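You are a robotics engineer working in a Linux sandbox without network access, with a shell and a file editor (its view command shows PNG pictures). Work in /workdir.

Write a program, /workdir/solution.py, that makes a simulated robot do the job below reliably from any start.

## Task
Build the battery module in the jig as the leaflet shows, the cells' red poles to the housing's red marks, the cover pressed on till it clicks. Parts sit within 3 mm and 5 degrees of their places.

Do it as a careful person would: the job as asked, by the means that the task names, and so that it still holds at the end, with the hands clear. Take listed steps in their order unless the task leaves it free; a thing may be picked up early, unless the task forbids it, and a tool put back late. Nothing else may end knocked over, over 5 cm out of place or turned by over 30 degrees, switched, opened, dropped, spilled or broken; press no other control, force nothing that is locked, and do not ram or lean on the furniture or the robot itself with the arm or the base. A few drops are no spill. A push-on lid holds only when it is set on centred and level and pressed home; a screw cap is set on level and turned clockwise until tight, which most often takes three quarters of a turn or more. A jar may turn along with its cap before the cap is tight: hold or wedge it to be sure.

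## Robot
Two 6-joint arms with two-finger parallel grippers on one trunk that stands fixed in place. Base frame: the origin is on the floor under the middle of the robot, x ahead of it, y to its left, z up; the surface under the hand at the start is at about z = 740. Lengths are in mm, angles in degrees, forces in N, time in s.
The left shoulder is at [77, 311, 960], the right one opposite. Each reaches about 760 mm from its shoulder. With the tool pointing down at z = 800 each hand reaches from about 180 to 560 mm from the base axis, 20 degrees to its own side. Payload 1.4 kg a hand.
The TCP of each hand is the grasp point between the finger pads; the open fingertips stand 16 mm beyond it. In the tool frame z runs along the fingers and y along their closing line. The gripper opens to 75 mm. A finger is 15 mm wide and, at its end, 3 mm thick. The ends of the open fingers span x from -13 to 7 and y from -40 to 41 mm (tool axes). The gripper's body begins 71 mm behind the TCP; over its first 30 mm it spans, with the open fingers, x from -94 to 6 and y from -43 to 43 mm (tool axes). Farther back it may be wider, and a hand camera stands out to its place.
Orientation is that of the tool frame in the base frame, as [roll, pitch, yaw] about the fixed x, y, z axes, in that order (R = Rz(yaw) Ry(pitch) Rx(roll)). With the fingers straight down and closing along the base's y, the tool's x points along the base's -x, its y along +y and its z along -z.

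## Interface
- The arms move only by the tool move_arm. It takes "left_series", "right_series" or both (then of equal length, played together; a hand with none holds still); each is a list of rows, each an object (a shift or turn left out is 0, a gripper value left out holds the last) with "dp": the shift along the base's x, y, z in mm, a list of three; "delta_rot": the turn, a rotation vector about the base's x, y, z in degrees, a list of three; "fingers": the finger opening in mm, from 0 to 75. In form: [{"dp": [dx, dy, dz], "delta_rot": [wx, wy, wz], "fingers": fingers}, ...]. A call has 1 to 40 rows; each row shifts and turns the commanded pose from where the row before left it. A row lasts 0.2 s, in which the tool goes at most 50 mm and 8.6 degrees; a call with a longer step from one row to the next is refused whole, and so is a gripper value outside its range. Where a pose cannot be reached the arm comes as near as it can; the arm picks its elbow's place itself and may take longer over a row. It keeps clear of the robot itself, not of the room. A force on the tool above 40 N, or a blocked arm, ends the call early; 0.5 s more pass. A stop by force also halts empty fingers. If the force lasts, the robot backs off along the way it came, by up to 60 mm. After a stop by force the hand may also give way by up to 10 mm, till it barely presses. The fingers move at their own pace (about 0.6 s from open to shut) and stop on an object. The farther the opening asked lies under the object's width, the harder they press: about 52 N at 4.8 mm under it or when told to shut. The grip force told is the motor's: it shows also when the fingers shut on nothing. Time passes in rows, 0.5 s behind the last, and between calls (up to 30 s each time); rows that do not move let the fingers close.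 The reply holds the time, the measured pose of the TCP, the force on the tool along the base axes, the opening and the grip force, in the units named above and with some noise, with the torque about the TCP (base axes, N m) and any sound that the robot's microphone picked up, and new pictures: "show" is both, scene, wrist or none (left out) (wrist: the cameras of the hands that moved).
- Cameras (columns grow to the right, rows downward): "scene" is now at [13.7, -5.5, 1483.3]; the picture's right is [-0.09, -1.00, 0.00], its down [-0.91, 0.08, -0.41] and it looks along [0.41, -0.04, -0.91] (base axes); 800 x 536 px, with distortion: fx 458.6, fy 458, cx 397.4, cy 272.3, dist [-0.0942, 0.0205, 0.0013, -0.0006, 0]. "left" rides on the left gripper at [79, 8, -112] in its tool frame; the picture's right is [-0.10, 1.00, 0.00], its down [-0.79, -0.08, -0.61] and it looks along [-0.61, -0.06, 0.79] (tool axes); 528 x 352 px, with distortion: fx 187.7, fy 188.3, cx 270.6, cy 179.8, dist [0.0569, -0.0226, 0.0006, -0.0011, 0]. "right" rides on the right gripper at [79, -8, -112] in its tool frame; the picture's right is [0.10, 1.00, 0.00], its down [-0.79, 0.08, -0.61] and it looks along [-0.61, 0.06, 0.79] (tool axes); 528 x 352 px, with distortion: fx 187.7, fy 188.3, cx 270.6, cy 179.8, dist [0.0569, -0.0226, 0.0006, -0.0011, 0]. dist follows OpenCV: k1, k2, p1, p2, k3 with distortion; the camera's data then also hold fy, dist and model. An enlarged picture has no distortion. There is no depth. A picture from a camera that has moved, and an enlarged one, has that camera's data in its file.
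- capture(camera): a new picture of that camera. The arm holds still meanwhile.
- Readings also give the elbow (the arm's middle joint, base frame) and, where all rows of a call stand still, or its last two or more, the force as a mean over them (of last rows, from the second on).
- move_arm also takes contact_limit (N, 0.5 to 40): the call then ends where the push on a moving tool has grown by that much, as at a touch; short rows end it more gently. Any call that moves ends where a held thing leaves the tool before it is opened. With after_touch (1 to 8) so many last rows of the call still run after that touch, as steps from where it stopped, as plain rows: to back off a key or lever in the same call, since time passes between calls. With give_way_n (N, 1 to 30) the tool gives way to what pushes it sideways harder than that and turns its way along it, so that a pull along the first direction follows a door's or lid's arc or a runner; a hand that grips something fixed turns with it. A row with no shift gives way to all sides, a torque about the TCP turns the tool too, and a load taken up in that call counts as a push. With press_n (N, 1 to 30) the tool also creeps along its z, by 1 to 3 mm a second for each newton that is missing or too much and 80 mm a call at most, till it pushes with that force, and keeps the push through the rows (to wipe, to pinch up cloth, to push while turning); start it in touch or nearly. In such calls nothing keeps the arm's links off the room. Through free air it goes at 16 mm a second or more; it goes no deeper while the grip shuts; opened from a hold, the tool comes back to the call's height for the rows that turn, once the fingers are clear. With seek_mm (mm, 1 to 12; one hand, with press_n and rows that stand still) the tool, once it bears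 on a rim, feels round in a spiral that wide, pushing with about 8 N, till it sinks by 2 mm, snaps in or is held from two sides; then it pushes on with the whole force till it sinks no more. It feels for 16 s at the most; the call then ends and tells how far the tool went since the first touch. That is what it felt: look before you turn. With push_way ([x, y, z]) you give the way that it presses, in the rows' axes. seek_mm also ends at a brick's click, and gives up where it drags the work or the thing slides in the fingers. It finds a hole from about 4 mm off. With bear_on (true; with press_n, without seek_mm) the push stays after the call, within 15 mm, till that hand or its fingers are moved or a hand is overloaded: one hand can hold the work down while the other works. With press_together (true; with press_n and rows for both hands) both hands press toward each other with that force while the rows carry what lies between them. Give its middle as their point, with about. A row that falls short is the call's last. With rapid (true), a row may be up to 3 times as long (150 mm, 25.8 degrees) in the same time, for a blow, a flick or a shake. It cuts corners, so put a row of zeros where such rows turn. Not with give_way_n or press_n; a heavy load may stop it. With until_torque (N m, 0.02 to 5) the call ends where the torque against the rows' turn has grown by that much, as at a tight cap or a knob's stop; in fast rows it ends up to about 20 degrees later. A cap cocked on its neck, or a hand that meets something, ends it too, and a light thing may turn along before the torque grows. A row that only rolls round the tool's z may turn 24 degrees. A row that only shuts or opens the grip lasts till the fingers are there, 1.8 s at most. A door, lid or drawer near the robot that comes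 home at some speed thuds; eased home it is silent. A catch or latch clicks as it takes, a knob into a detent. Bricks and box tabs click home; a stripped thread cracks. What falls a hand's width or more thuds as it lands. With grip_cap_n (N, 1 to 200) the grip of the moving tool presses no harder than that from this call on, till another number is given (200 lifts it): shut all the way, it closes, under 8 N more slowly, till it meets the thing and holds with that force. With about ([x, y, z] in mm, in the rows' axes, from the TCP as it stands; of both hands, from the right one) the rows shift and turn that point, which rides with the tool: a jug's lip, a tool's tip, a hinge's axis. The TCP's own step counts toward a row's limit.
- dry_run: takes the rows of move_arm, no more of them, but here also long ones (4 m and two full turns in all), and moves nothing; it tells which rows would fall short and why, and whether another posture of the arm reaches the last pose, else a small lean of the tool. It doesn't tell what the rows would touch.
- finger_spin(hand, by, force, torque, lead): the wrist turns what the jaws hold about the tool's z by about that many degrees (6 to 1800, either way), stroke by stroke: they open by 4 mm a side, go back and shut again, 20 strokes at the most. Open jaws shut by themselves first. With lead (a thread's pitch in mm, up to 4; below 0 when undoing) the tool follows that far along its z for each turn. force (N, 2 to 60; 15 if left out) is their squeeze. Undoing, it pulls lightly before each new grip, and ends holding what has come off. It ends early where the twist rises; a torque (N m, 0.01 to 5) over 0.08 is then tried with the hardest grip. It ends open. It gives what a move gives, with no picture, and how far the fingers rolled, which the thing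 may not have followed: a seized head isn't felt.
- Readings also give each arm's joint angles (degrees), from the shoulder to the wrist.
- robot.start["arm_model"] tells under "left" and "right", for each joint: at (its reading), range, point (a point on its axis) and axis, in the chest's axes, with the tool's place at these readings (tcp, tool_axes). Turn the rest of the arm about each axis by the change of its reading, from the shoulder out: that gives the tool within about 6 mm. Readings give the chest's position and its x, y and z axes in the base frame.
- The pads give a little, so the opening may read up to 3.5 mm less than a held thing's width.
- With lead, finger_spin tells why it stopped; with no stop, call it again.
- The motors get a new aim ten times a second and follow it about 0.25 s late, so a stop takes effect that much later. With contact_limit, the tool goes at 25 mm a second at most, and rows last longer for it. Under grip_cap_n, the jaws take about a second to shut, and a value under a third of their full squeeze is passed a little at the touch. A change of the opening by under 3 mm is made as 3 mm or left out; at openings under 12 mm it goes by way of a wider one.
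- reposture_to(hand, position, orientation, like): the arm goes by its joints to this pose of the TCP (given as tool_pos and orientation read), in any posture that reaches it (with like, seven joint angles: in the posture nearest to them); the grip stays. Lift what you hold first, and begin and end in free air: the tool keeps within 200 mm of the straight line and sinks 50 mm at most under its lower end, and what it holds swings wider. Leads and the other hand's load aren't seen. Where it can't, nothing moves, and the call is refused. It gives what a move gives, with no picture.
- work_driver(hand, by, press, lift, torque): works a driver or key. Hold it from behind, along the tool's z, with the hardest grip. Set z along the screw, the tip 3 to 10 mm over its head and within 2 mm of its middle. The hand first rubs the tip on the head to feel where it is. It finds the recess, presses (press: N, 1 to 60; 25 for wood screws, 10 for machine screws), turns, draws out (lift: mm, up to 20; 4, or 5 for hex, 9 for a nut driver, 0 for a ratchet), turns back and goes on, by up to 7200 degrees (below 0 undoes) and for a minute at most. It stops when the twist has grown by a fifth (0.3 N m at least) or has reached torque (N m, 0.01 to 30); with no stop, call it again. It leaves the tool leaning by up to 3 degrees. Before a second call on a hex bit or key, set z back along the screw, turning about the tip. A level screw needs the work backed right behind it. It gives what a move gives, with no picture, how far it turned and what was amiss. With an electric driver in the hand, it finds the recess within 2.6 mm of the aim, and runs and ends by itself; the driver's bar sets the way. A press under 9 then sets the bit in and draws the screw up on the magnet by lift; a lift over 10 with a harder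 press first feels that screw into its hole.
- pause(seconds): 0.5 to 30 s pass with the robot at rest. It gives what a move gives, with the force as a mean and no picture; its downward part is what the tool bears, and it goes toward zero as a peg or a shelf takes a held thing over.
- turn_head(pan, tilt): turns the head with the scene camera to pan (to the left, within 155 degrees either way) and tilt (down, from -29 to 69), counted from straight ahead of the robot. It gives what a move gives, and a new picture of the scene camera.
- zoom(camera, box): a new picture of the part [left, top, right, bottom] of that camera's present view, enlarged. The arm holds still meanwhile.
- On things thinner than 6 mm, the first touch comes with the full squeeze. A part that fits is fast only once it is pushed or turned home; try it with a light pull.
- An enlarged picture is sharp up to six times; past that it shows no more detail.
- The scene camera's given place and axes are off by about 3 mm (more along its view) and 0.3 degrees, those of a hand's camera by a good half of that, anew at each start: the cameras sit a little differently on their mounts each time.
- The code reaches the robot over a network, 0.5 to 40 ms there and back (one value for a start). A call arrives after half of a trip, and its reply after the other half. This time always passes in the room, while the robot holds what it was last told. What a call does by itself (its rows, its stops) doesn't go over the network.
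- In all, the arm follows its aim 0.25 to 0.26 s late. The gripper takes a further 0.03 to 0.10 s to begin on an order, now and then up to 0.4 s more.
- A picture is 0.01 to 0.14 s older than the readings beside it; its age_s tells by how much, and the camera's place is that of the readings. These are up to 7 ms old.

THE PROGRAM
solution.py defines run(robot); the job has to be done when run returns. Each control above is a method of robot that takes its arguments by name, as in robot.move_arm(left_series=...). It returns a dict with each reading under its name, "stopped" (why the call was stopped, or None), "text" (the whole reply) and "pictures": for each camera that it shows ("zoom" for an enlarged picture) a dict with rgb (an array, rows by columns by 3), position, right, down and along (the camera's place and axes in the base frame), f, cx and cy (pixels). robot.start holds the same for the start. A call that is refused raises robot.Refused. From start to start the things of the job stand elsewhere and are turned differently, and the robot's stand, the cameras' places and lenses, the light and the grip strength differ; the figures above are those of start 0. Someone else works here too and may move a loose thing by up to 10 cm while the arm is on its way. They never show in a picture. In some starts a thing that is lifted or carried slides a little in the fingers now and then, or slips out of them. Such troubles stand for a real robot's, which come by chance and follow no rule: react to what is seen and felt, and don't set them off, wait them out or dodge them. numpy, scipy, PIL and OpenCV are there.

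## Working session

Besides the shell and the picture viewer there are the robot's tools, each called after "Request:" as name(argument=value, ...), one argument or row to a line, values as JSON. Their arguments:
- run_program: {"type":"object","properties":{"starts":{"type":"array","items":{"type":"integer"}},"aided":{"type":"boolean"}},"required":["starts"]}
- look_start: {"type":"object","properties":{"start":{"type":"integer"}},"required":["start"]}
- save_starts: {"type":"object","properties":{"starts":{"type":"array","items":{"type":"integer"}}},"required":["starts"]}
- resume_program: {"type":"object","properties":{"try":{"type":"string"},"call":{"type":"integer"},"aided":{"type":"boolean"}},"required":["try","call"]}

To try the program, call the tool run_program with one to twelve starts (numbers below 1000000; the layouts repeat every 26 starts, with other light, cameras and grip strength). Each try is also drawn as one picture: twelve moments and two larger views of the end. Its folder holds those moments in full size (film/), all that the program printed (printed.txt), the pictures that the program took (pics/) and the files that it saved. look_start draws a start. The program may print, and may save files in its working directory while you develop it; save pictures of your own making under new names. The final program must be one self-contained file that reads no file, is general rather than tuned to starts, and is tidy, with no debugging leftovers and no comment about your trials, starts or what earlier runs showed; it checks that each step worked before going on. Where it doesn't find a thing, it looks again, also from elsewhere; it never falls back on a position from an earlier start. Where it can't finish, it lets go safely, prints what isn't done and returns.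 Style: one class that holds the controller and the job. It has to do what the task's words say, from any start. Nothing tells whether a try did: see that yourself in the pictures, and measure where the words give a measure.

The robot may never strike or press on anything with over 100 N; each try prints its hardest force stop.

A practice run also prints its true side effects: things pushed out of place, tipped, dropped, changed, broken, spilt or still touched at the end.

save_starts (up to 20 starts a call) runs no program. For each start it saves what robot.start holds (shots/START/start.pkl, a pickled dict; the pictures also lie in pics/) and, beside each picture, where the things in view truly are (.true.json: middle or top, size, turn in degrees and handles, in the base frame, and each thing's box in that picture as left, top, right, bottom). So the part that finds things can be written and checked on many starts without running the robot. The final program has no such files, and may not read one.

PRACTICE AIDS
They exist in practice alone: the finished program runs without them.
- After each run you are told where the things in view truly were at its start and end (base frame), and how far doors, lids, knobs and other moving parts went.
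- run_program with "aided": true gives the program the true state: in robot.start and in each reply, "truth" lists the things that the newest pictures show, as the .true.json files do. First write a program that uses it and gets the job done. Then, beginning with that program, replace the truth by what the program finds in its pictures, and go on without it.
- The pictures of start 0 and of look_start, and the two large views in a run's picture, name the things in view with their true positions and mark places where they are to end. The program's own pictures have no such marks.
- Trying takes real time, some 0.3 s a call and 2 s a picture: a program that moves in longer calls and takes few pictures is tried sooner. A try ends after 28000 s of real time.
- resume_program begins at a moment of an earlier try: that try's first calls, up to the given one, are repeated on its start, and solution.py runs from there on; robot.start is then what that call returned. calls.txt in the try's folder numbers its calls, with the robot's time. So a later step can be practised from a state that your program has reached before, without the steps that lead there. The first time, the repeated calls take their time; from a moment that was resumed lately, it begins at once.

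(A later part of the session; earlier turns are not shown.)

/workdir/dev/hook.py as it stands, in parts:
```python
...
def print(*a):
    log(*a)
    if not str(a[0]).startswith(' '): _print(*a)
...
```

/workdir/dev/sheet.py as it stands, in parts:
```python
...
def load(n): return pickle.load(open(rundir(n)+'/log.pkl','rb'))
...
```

```bash
cd /workdir; sed -n 360,700p src/f_job.py
```

```text
        spots, rests = [], [np.eye(4)] + KINDS[part.name].rests * lying
        if part.name == "separator":
            slots = [self.fixtures["full rack"].pose @ slot @ at(yaw=yaw) for slot in RACK_SLOTS for yaw in (0, 180)]
            spots, rests = [slot for slot in slots if clearance(apply(slot, [(0, 0, 35)]), others) > 8], rests[1:]
        for point, rest, yaw in product(points, rests, range(0, 360, 30)):
            turned = apply(at(yaw=yaw) @ rest, part.model.points)
            low, middle = turned.min(0), (turned.min(0) + turned.max(0)) / 2
            spots.append(at(*point - middle[:2], BENCH_Z - low[2], yaw) @ rest)
        return spots

    def plan_ferry(self, part, step, grips):
        """Chooses one of these grips, each given with its merit, and a spot to set the part down at, such that
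        its step's grip can take it there or after further moves. Gives the plan's merit, the grip and the spot."""
        pose = world(part)
        spots = self.spots_for(part, not upright(pose))
        worth = np.array([self.step_grip(part, spot, step)[0] for spot in spots])
        if spots and not upright(pose):
            merits = np.array([[self.grip_merit(part, spot, grip) for grip in KINDS[part.name].grips] for spot in spots])
            for _ in range(2):
                by_grip = np.minimum(merits, worth[:, None]).max(0)
                worth = np.maximum(worth, 0.4 * np.minimum(merits, by_grip).max(1))
        best = (0, None, None)
        for (merit, grip), (onward, spot) in product(grips, zip(worth, spots)):
            ease = 1 - np.linalg.norm(difference(spot, pose)[3:]) / 1500
            if min(merit, onward) * ease > best[0]:
                option = (min(merit, onward, self.grip_merit(part, spot, grip)) * ease, grip, spot)
                best = max(best, option, key=lambda plan: plan[0])
        return best

    def choose(self, step):
        """A part for a step, a grip on it and, if it has to be shifted or stood up first, the spot for that."""
        front, place = apply(self.housing.pose, (-150, 0, 0)), self.place_of(step)[:3, 3]
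        parts = [body for body in self.loose_parts() if body.name == step.name]
        parts.sort(key=lambda body: (np.linalg.norm((middle_of(body) - place)[:2]) > 60, not upright(world(body)),
                                     np.linalg.norm(middle_of(body) - front)))
        for part in parts:
            merit, grip = self.step_grip(part, world(part), step)
            if merit < 9:
                grips = [(self.grip_merit(part, world(part), other), other) for other in KINDS[part.name].grips]
                better, ferry_grip, spot = self.plan_ferry(part, step, grips)
                if better > max(0, merit + 3):
                    return part, ferry_grip, spot
            if grip and (merit > 0 or part is parts[-1]):
                part.pose = part.pose @ at(yaw=grip.turn)
                grip.pose = at(yaw=-grip.turn) @ grip.pose
                return part, grip, None
        raise Setback(f"no {step.name} is in sight and within reach")

    def place_of(self, step):
        """Where a part belongs, going by where the parts that it fits onto truly are."""
        nominal = self.housing.pose @ step.place
        shifts = [difference(world(self.placed[s.label]) @ inverse(s.place) @ step.place, nominal)
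                  for s in STEPS if s.label in step.on]
        return moved(nominal, np.mean(shifts, axis=0) * (1, 1, 0, 0, 0, 1)) if shifts else nominal

    # ---- handling

    def pick(self, part, grip):
        """Takes a part, steering the open fingers round it by sight; gives the arm that holds it."""
        arm = self.arms[grip.side]
        self.park(*(other for other in self.arms.values() if other is not arm))
        tips = apply(world(part) @ grip.pose, (0, 0, FINGER_TIP))
        above = corners_of(part)[:, 2].max() - tips[2] + 8
        hover = within_reach(arm, raised(world(part) @ grip.pose, above + 25), 10)
        self.travel(arm, hover, grip.width + KINDS[part.name].spare)
        target = None if part.parent else part
        seen = self.look(arm, middle_of(part), 14, target, from_head=True)
        for body in seen:
            if body in self.loose_parts() and absent([body], 0.4 if body is target else 0.1):
                raise Setback(f"a {body.name} is no longer where it was seen")
        slack = 2.2
        for _ in range(14):
            if not seen or absent([part.parent or part], 0.3):
                raise Setback(f"the {part.name} is no longer where it was seen")
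            error = difference(within_reach(arm, world(part) @ grip.pose, 10), arm.tool.pose)
            print("   approach", error, self.strain(arm)[:3])
            height, aside, high = -error[2], np.linalg.norm(error[:2]), -error[2] > min(12, above - 3)
            if height < (4 if self.strain(arm)[2] > 3 else 1.5) and aside < slack:
                break
            self.check_free(arm)
            if high:
                self.note_lag(arm)
                keep = above if height > above + 10 or (height > above - 5 and aside > 3) else 5
                self.nudge(arm, np.r_[0.75 * error[:2], keep - height, error[3:]])
            elif aside < slack:
                self.nudge(arm, np.r_[0.3 * error[:2], 0.5 - height, 0, 0, 0])
            else:
                self.nudge(arm, np.r_[0.6 * error[:2], 0.6 * (3 - height), 0, 0, 0])
            slack += 0.4 * (not high)
            seen = self.look(arm, middle_of(part), 4, target)
        else:
            raise Setback(f"the fingers don't get round the {part.name}")
        in_hand = inverse(arm.tool.pose) @ world(part)
        self.set_fingers(arm, 0)
        if not max(1, grip.width - 4.5) < arm.opening < grip.width + 2.5:
            raise Setback(f"the fingers didn't close on the {part.name}")
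        arm.held, arm.grip, part.parent, part.pose = part, grip, arm.tool, centred(in_hand, grip)
        self.glide(arm, raised(arm.tool.pose, 25), 5)
        self.look(arm, middle_of(part), 8)
        return arm

    def draw_back(self, arm, opening):
        """Eases off, opens the fingers this wide and lifts them clear."""
        self.follow(arm, [raised(arm.read, 1.5)], 5)
        if arm.held:
            self.unload(arm)
        self.set_fingers(arm, opening)
        self.follow(arm, [raised(arm.aim, 20)], 4)
        self.glide(arm, raised(arm.tool.pose, 20), fingers=60 if opening < 60 else 75)

    def put_down(self, arm, spot):
        """Sets the held part on the bench, or into a slot of the rack."""
        part = arm.held
        rack = self.fixtures["full rack"] if part.name == "separator" and upright(spot) else None
        gate, slack, leeway = (14, 1.2, 2) if rack else (0, 5, 6)
        self.deliver(arm, step_of(None, part.name, inverse(self.housing.pose) @ spot, [], gate,
                                  release=KINDS[part.name].spare, slack=slack, leeway=leeway))
        part.pose = moved(part.pose, difference(spot, part.pose) * (0, 0, 1, 1, 1, 0))
        attach(part, rack)

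    def deliver(self, arm, step):
        """Carries the held part to a step's place, lowers it in and lets go."""
        part = arm.held
        self.bring(arm, step)
        for k, (x, y, push) in enumerate(self.TRIES):
            if self.lower(arm, step, at(x, y), push):
                break
            if k and world(part)[2, 3] - self.place_of(step)[2, 3] < 0.25 * step.gate:
                break
            self.follow(arm, [raised(arm.read, 12), raised(arm.read, 9)], 3)
            self.note_lag(arm)
            self.watch(arm)
        else:
            raise Setback(f"the {part.name} doesn't go into its place")
        self.draw_back(arm, arm.grip.width + step.release)

    def bring(self, arm, step):
        """Takes the held part through a step's way points, each of them only once it is lined up at the last."""
        part, place = arm.held, self.place_of(step)
        for k, (x, y, z) in enumerate(step.entry):
            goal = moved(place, np.r_[self.housing.pose[:3, :3] @ (x, y, z + step.gate), 0, 0, 0])
            (self.glide if k else self.travel)(arm, goal @ inverse(part.pose))
            for again in range(5):
                self.check_free(arm)
                seen = self.look(arm, (middle_of(part) + place[:3, 3]) / 2, 5 if k or again else 12, from_head=True)
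                if step.label and not seen:
                    raise Setback("the housing isn't seen from the hand")
                error = difference(goal, world(part))
                print("   bring", error, self.strain(arm)[:3])
                if k + 1 == len(step.entry) or (abs(error[1]) < 2 and error[2] < 4 and abs(error[5]) < 3):
                    break
                self.nudge(arm, 0.75 * error, world(part)[:3, 3])
            self.note_lag(arm)

    def watch(self, arm):
        self.look(arm, (world(arm.held)[:3, 3] + middle_of(arm.held)) / 2, 3, from_head=True)

    def lower(self, arm, step, offset, push):
        """Steers the held part down into its place, a look to each small step; tells whether it got there.
        The command goes at most push mm beyond what the part meets."""
        part, blocked, sinking = arm.held, 0, True
        length = np.abs(part.model.points[:, :2]).max()
        for _ in range(45):
            error = difference(offset @ self.place_of(step), world(part))
            height, over = -error[2], -error[2] - step.gate
            if over > 2 and (sinking or self.strain(arm)[2] < 1):
                self.note_lag(arm, 0.6)
            strain, before = self.strain(arm), arm.read[2, 3]
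            print("   lower", error, "over %.1f strain" % over, strain, self.reply[arm.side + "_ft_force"])
            if height < step.drop + step.leeway + 0.25 * push and (step.drop or strain[2] > 2):
                return True
            if blocked > 4:
                return False
            level = moved(arm.tool.pose, np.r_[error[:2], 0, error[3:]])
            error[3:] = difference(within_reach(arm, level), arm.tool.pose)[3:]
            off = np.abs(error[:2]).max() + 0.7 * length * np.radians(abs(error[5]))
            if over > 2:
                sink = max(1.5, 0.35 * over)
            else:
                sink = np.clip(height - step.drop, 2.5, 2.5 if over > -3 else 7) / max(1, off / step.slack) ** 2
            shift = (1.2 if blocked else 0.75) * error[:2]
            if over < 2 or blocked:
                shift = np.clip(shift, strain[:2] - 6, strain[:2] + 6)
            if over > 8 and not blocked:
                turn = 0.7 * error[3:]
            else:
                turn = np.clip(0.6 * error[3:], -0.5, 0.5) * (np.abs(error[3:]) > (0.8, 0.8, 0.3))
            sink = min(max(sink, 1, 0.15 * push * blocked), push - strain[2])
            self.nudge(arm, np.r_[shift, -sink, turn], world(part)[:3, 3])
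            if blocked == 3:
                self.wiggle(arm)
            sinking = arm.read[2, 3] < before - 1
            blocked = blocked + 1 if self.strain(arm)[2] > 3.5 and not sinking else 0
            self.watch(arm)
        return False

    def wiggle(self, arm):
        """Takes the command round in a spiral, out and back, so that a part that stands on a rim slips in."""
        turns = np.linspace(0, 1, 37)[1:]
        circle = 5 * np.sin(np.pi * turns) * np.exp(6j * np.pi * turns)
        self.send(arm, [at(z.real, z.imag) @ arm.aim for z in circle])

    def press(self, part, force):
        """Presses on a part with the closed fingers, up to this force or till the cover clicks; gives the arm."""
        arm = self.arms["right"]
        self.park(self.arms["left"])
        top = apply(world(part), KINDS[part.name].top)
        yaw = np.degrees(np.arctan2(*(top - SHOULDER)[1::-1])) if part.name == "cover" else 0
        touch = tool_pose(top, yaw, 24) @ at(x=-6, z=-FINGER_TIP)
        self.travel(arm, raised(touch, 22), 0)
        for k in range(8):
            if not self.look(arm, top, 5 if k else 12, from_head=True):
                raise Setback("the housing isn't seen from the hand")
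            error = difference(touch, arm.tool.pose)
            if error[2] > -7 and np.linalg.norm(error[:2]) < 1.5:
                break
            self.nudge(arm, np.r_[0.75 * error[:2], 0.6 * (error[2] + 3), 0, 0, 0])
        self.note_lag(arm)
        for _ in range(20):
            if arm.force[2] > force or (self.clicked and part.name == "cover"):
                break
            drift = difference(touch, arm.tool.pose)[:2]
            self.follow(arm, [at(*np.clip(0.5 * drift, -1, 1), -2.5) @ arm.aim], 1.5)
            print("   press", self.strain(arm), arm.tool.pose[:3, 3] - touch[:3, 3], arm.force)
        self.draw_back(arm, 0)
        return arm

    # ---- the steps

    def fetch(self, step):
        """Picks up a part for a step, after shifting it within reach or standing it up if need be."""
        for _ in range(5):
            part, grip, spot = self.choose(step)
            fallen = not upright(world(part))
            arm = self.pick(part, grip)
            if spot is None:
                return arm
            self.put_down(arm, spot)
            if fallen:
                self.things.remove(part)
                self.take_stock()
        raise Setback(f"the {step.name} can't be brought within reach")

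    def seat_error(self, part, step):
        """How far a part is off its place: sideways, upwards, and in its turn."""
        error = difference(world(part), self.place_of(step))
        turn = wrap(yaw_of(world(part)) - yaw_of(self.place_of(step)), KINDS[part.name].period)
        return np.linalg.norm(error[:2]), error[2], abs(turn) * (KINDS[part.name].period >= 180)

    def seated(self, part, step):
        aside, height, turn = self.seat_error(part, step)
        return upright(world(part)) and aside < 3 and height < 2.5 and turn < 5 and support([part]) > 0.35

    def insert(self, step):
        """Puts a part into a step's place, and presses it down if it stays high. Gives the part."""
        arm = self.fetch(step)
        part, self.clicked = arm.held, False
        try:
            self.deliver(arm, step)
        except Setback:
            if arm.held or self.seat_error(part, step)[0] > 3:
                raise
            self.draw_back(arm, arm.opening + 6)
        for force in (12, 25, None):
            part.pose = moved(part.pose, difference(self.place_of(step), part.pose) * (0.5, 0.5, 1, 1, 1, 0))
            self.look(arm, middle_of(part), 6, part, from_head=True)
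            print("   placed", difference(part.pose, self.place_of(step)), support([part]))
            if self.seated(part, step):
                return part
            aside, height, _ = self.seat_error(part, step)
            if not force or aside > 3 or height < 2.5:
                raise Setback(f"the {part.name} isn't seen to sit in its place")
            arm = self.press(part, force)

    def free_hands(self, step):
        """Sets down what a hand still holds, and takes the hands away."""
        for arm in self.arms.values():
            if arm.held:
                grip = Record(**dict(vars(arm.grip), pose=inverse(arm.held.pose)))
                spot = self.plan_ferry(arm.held, step, [(np.inf, grip)])[2]
                if spot is None:
                    raise Setback(f"there is no room to set the {arm.held.name} down")
                self.put_down(arm, spot)
            elif not arm.parked:
                self.draw_back(arm, arm.opening + 6)
            self.park(arm)

    def do_step(self, step):
        """Does a step, starting it afresh after each setback; tells whether it is done."""
        for attempt in range(self.ATTEMPTS):
            try:
                if attempt:
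                    self.free_hands(step)
                if attempt or not self.housing:
                    self.take_stock()
                if not self.housing:
                    raise Setback("the jig isn't in sight")
                if step.label not in self.placed:
                    there = [body for body in self.loose_parts() if body.name == step.name and self.seated(body, step)]
                    self.accept(there[0] if there else self.insert(step), step)
                if step.name == "cover" and not self.clicked:
                    self.press(self.placed["cover"], 32)
                    if not self.clicked:
                        raise Setback("the cover hasn't clicked")
                return True
            except (Setback, self.robot.Refused) as setback:
                print(f"{step.label}: {setback}")
        return False

    def accept(self, part, step):
        attach(part, self.housing)
        self.placed[step.label], part.place = part, step.place
        part.pose = moved(part.pose, difference(part.place, part.pose) * (0, 0, 1, 1, 1, 0))

    def withdraw(self, step):
        """Ends with both hands empty and clear of the work."""
        for _ in range(3):
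            try:
                return self.free_hands(step)
            except (Setback, self.robot.Refused) as setback:
                print(f"withdrawing: {setback}")

    def build(self):
        self.get_ready()
        for k, step in enumerate(STEPS):
            if not self.do_step(step):
                print("Not done:", ", ".join(later.label for later in STEPS[k:]))
                break
        else:
            print("The module is built and its cover has clicked.")
        self.withdraw(step)


def run(robot):
    ModuleBuilder(robot).build()
```

```bash
cd /workdir; cat dev/hook.py mk.py dev/lib.py dev/x_osc.py n.sh dev/ed.py dev/show.py
```

```text
# ======================================================================== DEV HOOKS
import pickle, time, os, traceback, sys, io
np.set_printoptions(precision=1,suppress=True,linewidth=220)
_refine=refine; _N=[0]; _S=[None]
def _draw(s):
    im=np.clip(s.view.rgb,0,255); im=(255*(im/255)**.75).astype(np.uint8)
    p,g=misfit(s); px=project(s.view,p)
    for (u,v),ok in zip(px,np.abs(g)<4*s.noise): cv2.circle(im,(int(u*16),int(v*16)),14,(0,255,255) if ok else (255,0,255),-1,cv2.LINE_AA,4)
    if s.view.camera.name!='scene': im=im[::-1,::-1]
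    else: im=im[:,130:670]
    return cv2.resize(im,(int(im.shape[1]*354/im.shape[0]),354),interpolation=cv2.INTER_AREA)
class _P(pickle.Pickler):
    def persistent_id(s,o):
        if type(o) is Record:
            for k,m in MODELS.items():
                if o is m: return k
class _U(pickle.Unpickler):
    def persistent_load(s,k): return MODELS[k]
def _dumps(o):
    f=io.BytesIO(); _P(f).dump(o); return f.getvalue()
def refine(*a):
    _S[0]=_refine(*a); return _S[0]
_print=print
def log(*a):
    with open('log.txt','a') as f: _print(*a,file=f)
def print(*a):
    log(*a)
    if not str(a[0]).startswith(' '): _print(*a)
_TN={'cell':'prismatic cell','separator':'cell separator','frame':'pole frame','board':'sense board','bar':'bus bar','red pillar':'red terminal pillar','black pillar':'black terminal pillar','cover':'vented cover'}
class _R:
    def __init__(s,r,n): s.r=r; s.n=n; s.start=r.start; s.Refused=r.Refused; s.pics=[]; s.truth=r.start.get('truth')
    def __getattr__(s,k):
        def f(**kw):
            s.n+=1; r=getattr(s.r,k)(**kw)
            if r.get('truth'): s.truth=r['truth']
            if k=='zoom':
                p=r['pictures']['zoom']; s.pics.append({**p,'kw':kw,'truth':r.get('truth'),'rgb':cv2.imencode('.jpg',p['rgb'],[1,95,cv2.IMWRITE_JPEG_SAMPLING_FACTOR,cv2.IMWRITE_JPEG_SAMPLING_FACTOR_444])[1]})
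            if k=='move_arm':
                h='left' if 'left_series' in kw else 'right'
                extra=[l for l in r['text'].split('\n') if l and not l.startswith(('left_','right_','left joints','right joints','clock','chest','head','truth'))]
                log('     c%d'%s.n,sys._getframe(3).f_code.co_name,sys._getframe(4).f_code.co_name,h[0],len(kw[h+'_series']),np.array(r[h+'_tool_pos']),'F',np.array(r[h+'_ft_force']),'w',r[h+'_width'],r[h+'_grip_force'],r['stopped'] or '',*[e[:200] for e in extra])
            return r
        return f
def _vs_truth(b,truth):
    if isinstance(truth,dict): truth=truth.get('things')
    c=[t for t in truth or [] if t['name']==_TN.get(b.name) and 'centre' in t]
    if not c: return ''
    t=min(c,key=lambda t:np.linalg.norm(middle_of(b)-t['centre']))
    return 'T%s'%np.r_[middle_of(b)-t['centre'],wrap(yaw_of(world(b))-t.get('yaw',0)-90,KINDS[b.name].period),t.get('tilt',0)].round(0)
def _sup(b): return '%s:%.2f/%d'%(b.name[:4].strip()+('*' if b.parent and b.parent.name=='tool' else ''),support([b]),b.shown.sum())
class Dev(ModuleBuilder):
    def __init__(s,robot):
        if RESUME: s.robot=robot; s.reply=robot.start
        else: super().__init__(robot)
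    def send(s,arm,aims,fingers=None):
        try: super().send(arm,aims,fingers)
        finally:
            with open('moves.pkl','ab') as f: pickle.dump(dict(n=s.robot.n,side=arm.side,aims=aims,read=arm.read,F=s.reply[arm.side+'_ft_force'],T=s.reply[arm.side+'_torque'],q=s.reply[arm.side+'_joint angles'],who=[sys._getframe(k).f_code.co_name for k in (1,2,3)],clock=s.reply['clock']),f)
    def _state(s):
        d={k:v for k,v in vars(s).items() if k not in('robot','reply')}; d['n']=s.robot.n
        d['lenses']={k:{**v,'rgb':np.zeros(v['rgb'].shape[:2]+(0,))} for k,v in s.lenses.items()}
        return d
    def _save(s,what,before):
        _N[0]+=1; os.makedirs('v',exist_ok=True)
        if KEEP: pickle.dump((what,before,s.robot.pics),open('v/%d.pkl'%_N[0],'wb'))
        if _S[0]:
            im=np.ascontiguousarray(np.hstack([_draw(x) for x in _S[0]])); cv2.putText(im,str(_N[0]),(3,15),0,.5,(255,255,0))
            cv2.imwrite('v/%d.jpg'%_N[0],im[...,::-1])
        return '      #%d'%_N[0]
    def look(s,arm,point,doubt,target=None,from_head=False):
        before=_dumps((s._state(),(arm,point,doubt,target,from_head))); keep=s.robot.pics; s.robot.pics=[]; part=arm.held or target
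        t0,p0,c0=arm.tool.pose,part and part.pose,time.process_time()
        seen=super().look(arm,point,doubt,target,from_head); c0=time.process_time()-c0
        log(s._save('look',before),'d%d'%doubt,'' if seen else 'UNSEEN',*[_sup(b) for b in seen if b is not part and b.shown.sum()>15],_sup(part) if part else '','|',
            *['%s%s'%(n,d) for n,d in [('tool',difference(arm.tool.pose,t0))]+([('part',difference(part.pose,p0))] if part else []) if np.abs(d).max()>.7],_vs_truth(part,s.robot.truth) if part else '','%.1fs'%c0 if c0>2 else '')
        s.robot.pics=keep+s.robot.pics if s._stock else []
        return seen
    _stock=False
    def examine(s,name,camera,spot):
        c0=time.process_time(); b=super().examine(name,camera,spot)
        log('      examine',name,camera.name,np.round(spot[:2]),_sup(b),'%.2f'%b.score,twist_of(b.pose),'%.1fs'%(time.process_time()-c0)); return b
    def take_stock(s):
        s.park(*s.arms.values()); before=_dumps((s._state(),())); s.robot.pics=[]; Dev._stock=True
        try: super().take_stock()
        finally:
            Dev._stock=False; _S[0]=None; log(s._save('take_stock',before),'stock',len(s.robot.pics),'pictures')
        truth=[t for p in s.robot.pics for t in ((p['truth'].get('things') if isinstance(p['truth'],dict) else p['truth']) or [])]
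        for b in s.things:
            if not b.parent or b.name=='separator': log('   has',b.name,twist_of(world(b)),_sup(b) if hasattr(b,'shown') else '',_vs_truth(b,truth))
        if any(map(s.missing,KINDS)): print('MISSING',*filter(s.missing,KINDS))
    def get_ready(s):
        if RESUME:
            import base64,zlib
            d=_U(io.BytesIO(zlib.decompress(base64.b64decode(RESUME)))).load(); s.robot.n=d.pop('n'); vars(s).update(d)
        else: super().get_ready()
    def choose(s,step):
        if step.label==UNTIL: raise KeyboardInterrupt
        c0=time.process_time(); before=_dumps((s._state(),(step,))); part,grip,spot=super().choose(step); s.robot.pics=[]; _S[0]=None
        log(s._save('choose',before),'choose',twist_of(world(part)),grip.side,'merit %.1f'%s.grip_merit(part,world(part),grip),'q',joints_of(grip.side,world(part)@grip.pose),'' if spot is None else 'FERRY %s'%twist_of(spot),'%.1fs'%(time.process_time()-c0))
        return part,grip,spot
    def do_step(s,step):
        if step.label in s.placed: return True
        a=s.arms['right']; p=a.parked; s.send(a,[a.aim]); a.parked=p
        open('state_%s.pkl'%step.label.replace(' ',''),'wb').write(_dumps(s._state()))
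        log('==',step.label,'call',s.robot.n,'t',int(time.time()-_T0)); Dev.label=step.label
        return super().do_step(step)
_T0=time.time()
def run(robot):
    d=Dev(_R(robot,0))
    try: d.build()
    except KeyboardInterrupt: d.park(*d.arms.values())
    except Exception: print(traceback.format_exc()[-900:])
    log('real',time.time()-_T0)
"""mk.py final | dev [until=label] [from=RUN_START:label] [keep=0]"""
import sys,glob,base64,zlib,re
sys.path.insert(0,'/workdir/dev')
from sheet import rundir
src='\n\n'.join(open(f).read() for f in sorted(glob.glob('/workdir/src/[a-f]_*.py')))
if sys.argv[1]!='final':
    o=dict(a.split('=') for a in sys.argv[2:]); res=''
    if 'from' in o:
        r,l=o['from'].split(':'); res=base64.b64encode(zlib.compress(open(rundir(r)+'/state_%s.pkl'%l.replace(' ',''),'rb').read())).decode()
        print(rundir(r),[x for x in open(rundir(r)+'/log.txt') if x.startswith('== '+l)])
    src+=open('/workdir/dev/hook.py').read()+'UNTIL=%r\nKEEP=%s\nRESUME=%r\n'%(o.get('until'),o.get('keep',1),res)
    if 'extra' in o: src+=open(o['extra']).read()
compile(src,'s','exec'); open('/workdir/solution.py','w').write(src)
import os; os.system('python /workdir/dev/lint.py /workdir/solution.py')
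import sys,pickle,json,os,time,glob
sys.path.insert(0,'/workdir/dev'); sys.path.insert(0,'/workdir')
for f in sorted(glob.glob('/workdir/src/[a-e]_*.py')): exec(compile(open(f).read(),f,'exec'))
from sheet import load,rundir
from tile import tile
np.set_printoptions(precision=2,suppress=True,linewidth=200)
def draw(s,scale=1):
    im=cv2.resize(np.clip(s.view.rgb,0,255).astype(np.uint8),None,fx=scale,fy=scale,interpolation=cv2.INTER_CUBIC)
    p,g=misfit(s); px=(project(s.view,p)+.5)*scale-.5
    for (u,v),ok in zip(px,np.abs(g)<4*s.noise): cv2.circle(im,(int(u*16),int(v*16)),16,(0,255,255) if ok else (255,0,255),-1,cv2.LINE_AA,4)
    return im
def redraw(v,b,sc,scale=1):
    s=sample_edges(v,b,sc); match_edges(s,3); return draw(s,scale)
def pic(run,n):
    f=glob.glob(rundir(run)+'/pics/%03d_*.png'%n)[0]; j=json.load(open(f[:-3]+'json')); j=j.get('camera',j) if isinstance(j.get('camera'),dict) else j
    return dict(j,rgb=cv2.imread(f)[...,::-1])
def hview(run,n):
    p=pic(run,n); return view_of(p,body_of("scene",None,camera_pose(p)),880)
class _U(pickle.Unpickler):
    def persistent_load(s,k): return MODELS[k]
def fit(run,n):
    vs,b,sc,u=_U(open(rundir(run)+'/v/%d.pkl'%n,'rb')).load()
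    for v in vs: v.rgb=cv2.imdecode(v.rgb,1).astype(np.float32)
    for v in vs: v.vivid=vivid(v.rgb); v.scale=v.f/(880 if v.camera.name=='scene' else 170)
    for v in vs: v.mat=widened(~widened(~colour_mask(v.rgb, "green"), 3), 25) | (v.camera.name == "scene")
    return vs,b,sc,u
def state(run,l): return _U(open(rundir(run)+'/state_%s.pkl'%l,'rb')).load()
# ---- replay of saved calls (new hook)
_f='/workdir/src/f_job.py'; exec(compile(open(_f).read(),_f,'exec'))
import io
class Mock:
    Refused=KeyError
    def __init__(s,pics): s.pics=list(pics); s.used=[]
    def zoom(s,camera,box):
        c=[p for p in s.pics if p['kw']['camera']==camera]
        p=min(c,key=lambda p:np.abs(np.array(p['kw']['box'])-box).sum()); s.used.append(p)
        return {'pictures':{'zoom':{**p,'rgb':cv2.imdecode(p['rgb'],1)}}}
def replay(run,n):
    what,before,pics=pickle.load(open(rundir(run)+'/v/%d.pkl'%n,'rb'))
    d,args=_U(io.BytesIO(before)).load(); b=ModuleBuilder.__new__(ModuleBuilder); vars(b).update(d); b.robot=Mock(pics)
    return b,what,args
def builder(run,label):
    b=ModuleBuilder.__new__(ModuleBuilder); vars(b).update(state(run,label)); return b
_refine0=refine; LAST=[None]
def refine(*a):
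    LAST[0]=_refine0(*a); return LAST[0]
def sup(b): return '%s:%.2f/%d'%(b.name[:4].strip()+('*' if b.parent and b.parent.name=='tool' else ''),support([b]),b.shown.sum())
def run(robot):
    d=Dev(_R(robot,0)); d.get_ready(); a=d.arms['right']; out=[]
    r=robot.dry_run(right_series=[{'dp':[0,0,0]}]); print(list(r), r['text'][:200])
    def trace(tag,n=14):
        L=[(d.reply['clock'],d.reply['right_joint angles'],d.reply['right_tool_pos'],d.reply['right_ft_force'])]
        for k in range(n):
            time.sleep(.08); r=robot.zoom(camera='right',box=[0,0,100,66]); L.append((r.get('clock'),r.get('right_joint angles'),r.get('right_tool_pos'),r.get('right_ft_force'),r['pictures']['zoom']['position'],r['pictures']['zoom']['along']))
        out.append((tag,L)); pickle.dump(out,open('osc.pkl','wb'))
    q=lambda e:tool_at('right',[26,70-.6*e,e,102-.4*e,24,-67])
    d.travel(a,q(50)); 
    for e0,e1,rows in ((50,40,3),(30,20,3),(20,10,3),(10,22,3),(22,10,10),(10,22,10)):
        d.follow(a,[q(e0)],1); robot.pause(seconds=3)
        d.send(a,[q(e) for e in np.linspace(e0,e1,rows+1)[1:]]); trace((e0,e1,rows))
    d.park(a)
#!/bin/bash
# n.sh RUN from to [grep -v] : one line per look+action, without bystanders' supports
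W=300 ./m.sh "$1" "$2" "$3" "$4" | sed -E 's/ [a-z]+:[0-9.]+\/[0-9]+( [a-z]+:[0-9.]+\/[0-9]+)* ([a-z]+\*?:[0-9.]+\/[0-9]+ \|)/ \2/' | python3 -c "
import sys,re
out=''
for l in sys.stdin:
    l=l.strip()
    def small(m):
        v=[float(x) for x in m[2].split()]
        return '' if max(map(abs,v))<${TH:-1.6} else m[1]+'['+' '.join('%d'%round(x) for x in v)+'] '
    l=re.sub(r'(tool|part)\[([^\]]*)\] ?',small,l).replace('| ','')
    out+=(' ' if re.match('(lower|approach|bring|placed)',l) else '\n')+re.sub(r'^(l|a|b)(ower|pproach|ring) ',r'\1',l)
print(re.sub(r' over \S+','',out))"
def sub(f,*pairs):
    import glob
    f=glob.glob('/workdir/src/'+f+'_*.py')[0] if len(f)==1 else f
    s=open(f).read()
    for a,b in zip(pairs[::2],pairs[1::2]):
        assert a in s,a
        s=s.replace(a,b)
    open(f,'w').write(s)
def between(f,a,b,new):
    import glob
    f=glob.glob('/workdir/src/'+f+'_*.py')[0] if len(f)==1 else f
    s=open(f).read(); i=s.index(a); j=s.index(b,i+1) if b else len(s)
    open(f,'w').write(s[:i]+new+s[j:])
"""show.py RUN scale n[:view[:x0,y0,x1,y1]] ... -> pics/a.png (look replayed with the present code)"""
from lib import *
run,scale=sys.argv[1],float(sys.argv[2]); ims=[]
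for a in sys.argv[3:]:
    if '_' in a: run=a; continue
    a=a.split(':'); b,what,args=replay(run,int(a[0])); seen=b.look(*args); s=LAST[0][int(a[1]) if len(a)>1 and a[1] else 0]
    print(a[0],*[sup(x) for x in s.bodies if x.shown.sum()>10])
    im=draw(s,scale)
    if s.view.camera.name!='scene': im=im[::-1,::-1]
    if len(a)>2:
        x0,y0,x1,y1=[int(float(t)*scale) for t in a[2].split(',')]; im=im[y0:y1,x0:x1]
    im=np.ascontiguousarray((255*(im/255)**.8).astype(np.uint8)); cv2.putText(im,a[0],(3,15),0,.5,(255,255,0)); ims.append(im)
h=max(i.shape[0] for i in ims); cv2.imwrite('/workdir/pics/a.png',np.hstack([np.pad(i,((0,h-i.shape[0]),(0,3),(0,0))) for i in ims])[...,::-1])
```

```bash
cd /workdir; cat runs/027_start7/printed.txt | head; python - <<'E'
import pickle,numpy as np
np.set_printoptions(precision=1,suppress=True,linewidth=200)
o=pickle.load(open('runs/027_start7/osc.pkl','rb'))
for tag,L in o:
    print(tag, L[0][0], L[0][1], L[0][2], L[0][3])
    print('   ', L[1][:4])
    P=np.array([l[4] for l in L[1:]]); 
    print('   x',P[:,0]-P[-1,0]); print('   z',P[:,2]-P[-1,2])
E
```

```text
['stopped', 'text', 'every row is in reach', 'truth', 'pictures'] every row is in reach
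(50, 40, 3) 15.8 [25.8, 46.0, 0.0, 54.3, 71.9, 65.6, -67.6] [476.5, -64.1, 916.0] [-9.8, -3.7, -2.3]
    (None, None, None, None)
   x [ 0.2  0.1  0.  -0.1 -0.1 -0.1 -0.1 -0.1 -0.1  0.   0.   0.   0.   0. ]
   z [-0.1 -0.1  0.   0.   0.   0.   0.   0.   0.   0.   0.   0.   0.   0. ]
(30, 20, 3) 26.1 [25.7, 59.0, 0.0, 31.9, 81.4, 65.6, -67.8] [504.5, -51.5, 909.5] [0.1, -0.1, -0.1]
    (None, None, None, None)
   x [0.5 0.6 0.6 0.2 0.  0.  0.  0.  0.  0.  0.  0.  0.  0. ]
   z [1.1 1.1 1.2 0.4 0.1 0.1 0.1 0.1 0.1 0.  0.  0.  0.  0. ]
(20, 10, 3) 33.2 [25.7, 66.0, 0.0, 21.9, 86.4, 65.6, -67.8] [507.5, -50.2, 893.8] [6.7, 3.5, -0.7]
    (None, None, None, None)
   x [-1.5 -1.6 -1.8 -0.8  0.   0.2  0.3  0.3  0.4  0.4  0.4  0.4  0.4  0. ]
   z [-1.8 -1.6 -1.6  1.3  1.   1.   1.   0.9  1.   1.   1.   1.   0.9  0. ]
(10, 22, 3) 40.4 [25.6, 57.5, 0.0, 34.8, 80.2, 65.6, -67.9] [501.8, -53.7, 909.0] [-7.6, -2.3, -2.2]
    (None, None, None, None)
   x [ 1.5  2.   2.   2.1  1.7  0.4  0.1 -0.1  0.  -0.1 -0.1 -0.1 -0.1  0. ]
   z [ 2.7  2.3  2.5  2.5 -0.2 -0.1 -0.1 -0.1  0.  -0.1 -0.1 -0.1 -0.1  0. ]
(22, 10, 10) 49.0 [25.6, 66.9, 0.0, 19.7, 87.8, 65.6, -67.8] [507.5, -50.5, 895.5] [5.7, 1.4, -1.3]
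    (None, None, None, None)
   x [-1.2 -0.1  0.1  0.1  0.2  0.2  0.2  0.3  0.2  0.1  0.   0.   0.   0. ]
   z [0.4 1.  0.9 0.8 0.9 0.8 0.9 0.9 0.8 0.5 0.  0.  0.  0. ]
(10, 22, 10) 57.5 [25.6, 58.0, 0.0, 34.4, 80.6, 65.6, -67.9] [500.9, -53.4, 907.1] [-6.4, -2.9, -2.5]
    (None, None, None, None)
   x [-0.8 -0.7 -0.7 -0.7 -0.7 -0.7 -0.7 -0.7 -0.7  0.   0.   0.   0.   0. ]
   z [-1.2 -1.1 -1.2 -1.2 -1.1 -1.2 -1.1 -1.2 -1.2 -0.1  0.   0.   0.   0. ]
```

```bash
cd /workdir; cat m.sh l.sh; grep -n "^==" runs/026_start7/log.txt; cat runs/026_start7/printed.txt; ./n.sh 26_7 '#130 ' '#142 ' | cut -c1-260
```

```text
#!/bin/bash
# m.sh RUN from to : compact log
W=${W:-260} ./l.sh "$1" "$2" "$3" "^ +c[0-9]${4:+|$4}" | sed -E 's/(full|tray):[0-9.]+\/[0-9]+ //g; s/ look//; s/0\.([0-9][0-9])\//\1\//g; s/ strain \[([^ ]+ [^ ]+ [^ ]+).*/ s \1/'
#!/bin/bash
# l.sh RUN 'from' 'to' [grep -v pattern]
d=$(python -c "import sys;sys.path.insert(0,'/workdir/dev');from sheet import rundir;print(rundir('$1'))")
sed -n "/== $2/,/== ${3:-zzz}/p" $d/log.txt | grep -Ev "${4:-^\$}" | sed -E 's/ +/ /g; s/\[ /[/g; s/\. /  /g; s/ +/ /g; s/ follow//' | cut -c1-${W:-200}
4:== cell 1 call 6 t 5
266:== cell 4 call 261 t 356
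495:== cell 2 call 469 t 564
924:== cell 3 call 872 t 1000
cell 4: the cell isn't seen to sit in its place
cell 2: the right arm stopped in row 4 (right hand): the arm was blocked; the commanded pose is now the measured one
cell 3: a cell is no longer where it was seen
cell 3: the right arm stopped in row 2 (right hand): the arm was blocked; the commanded pose is now the measured one
cell 3: the right arm stopped in row 2 (right hand): the force on the tool passed its limit at 44 N (the readings are from after the stop); the commanded pose is now the measured one
cell 3: the right arm stopped in row 12 (right hand): the force on the tool passed its limit at 47 N (the readings are from after the stop); the commanded pose is now the measured one
cell 3: the right arm stopped in row 3 (right hand): the force on the tool passed its limit at 40 N (the readings are from after the stop); the commanded pose is now the measured one
cell 3: the right arm stopped in row 1 (right hand): the force on the tool passed its limit at 88 N (the readings are from after the stop); the commanded pose is now the measured one
Not done: cell 3, separator 1, separator 2, separator 3, frame, board, bar 1, bar 3, bar 2, red pillar, black pillar, cover
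withdrawing: row 1 steps farther than a row can; nothing moved
```

```bash
cd /workdir; ./n.sh 26_7 '#163 ' '#186 ' | cut -c1-260
```

```text
(no output)
```

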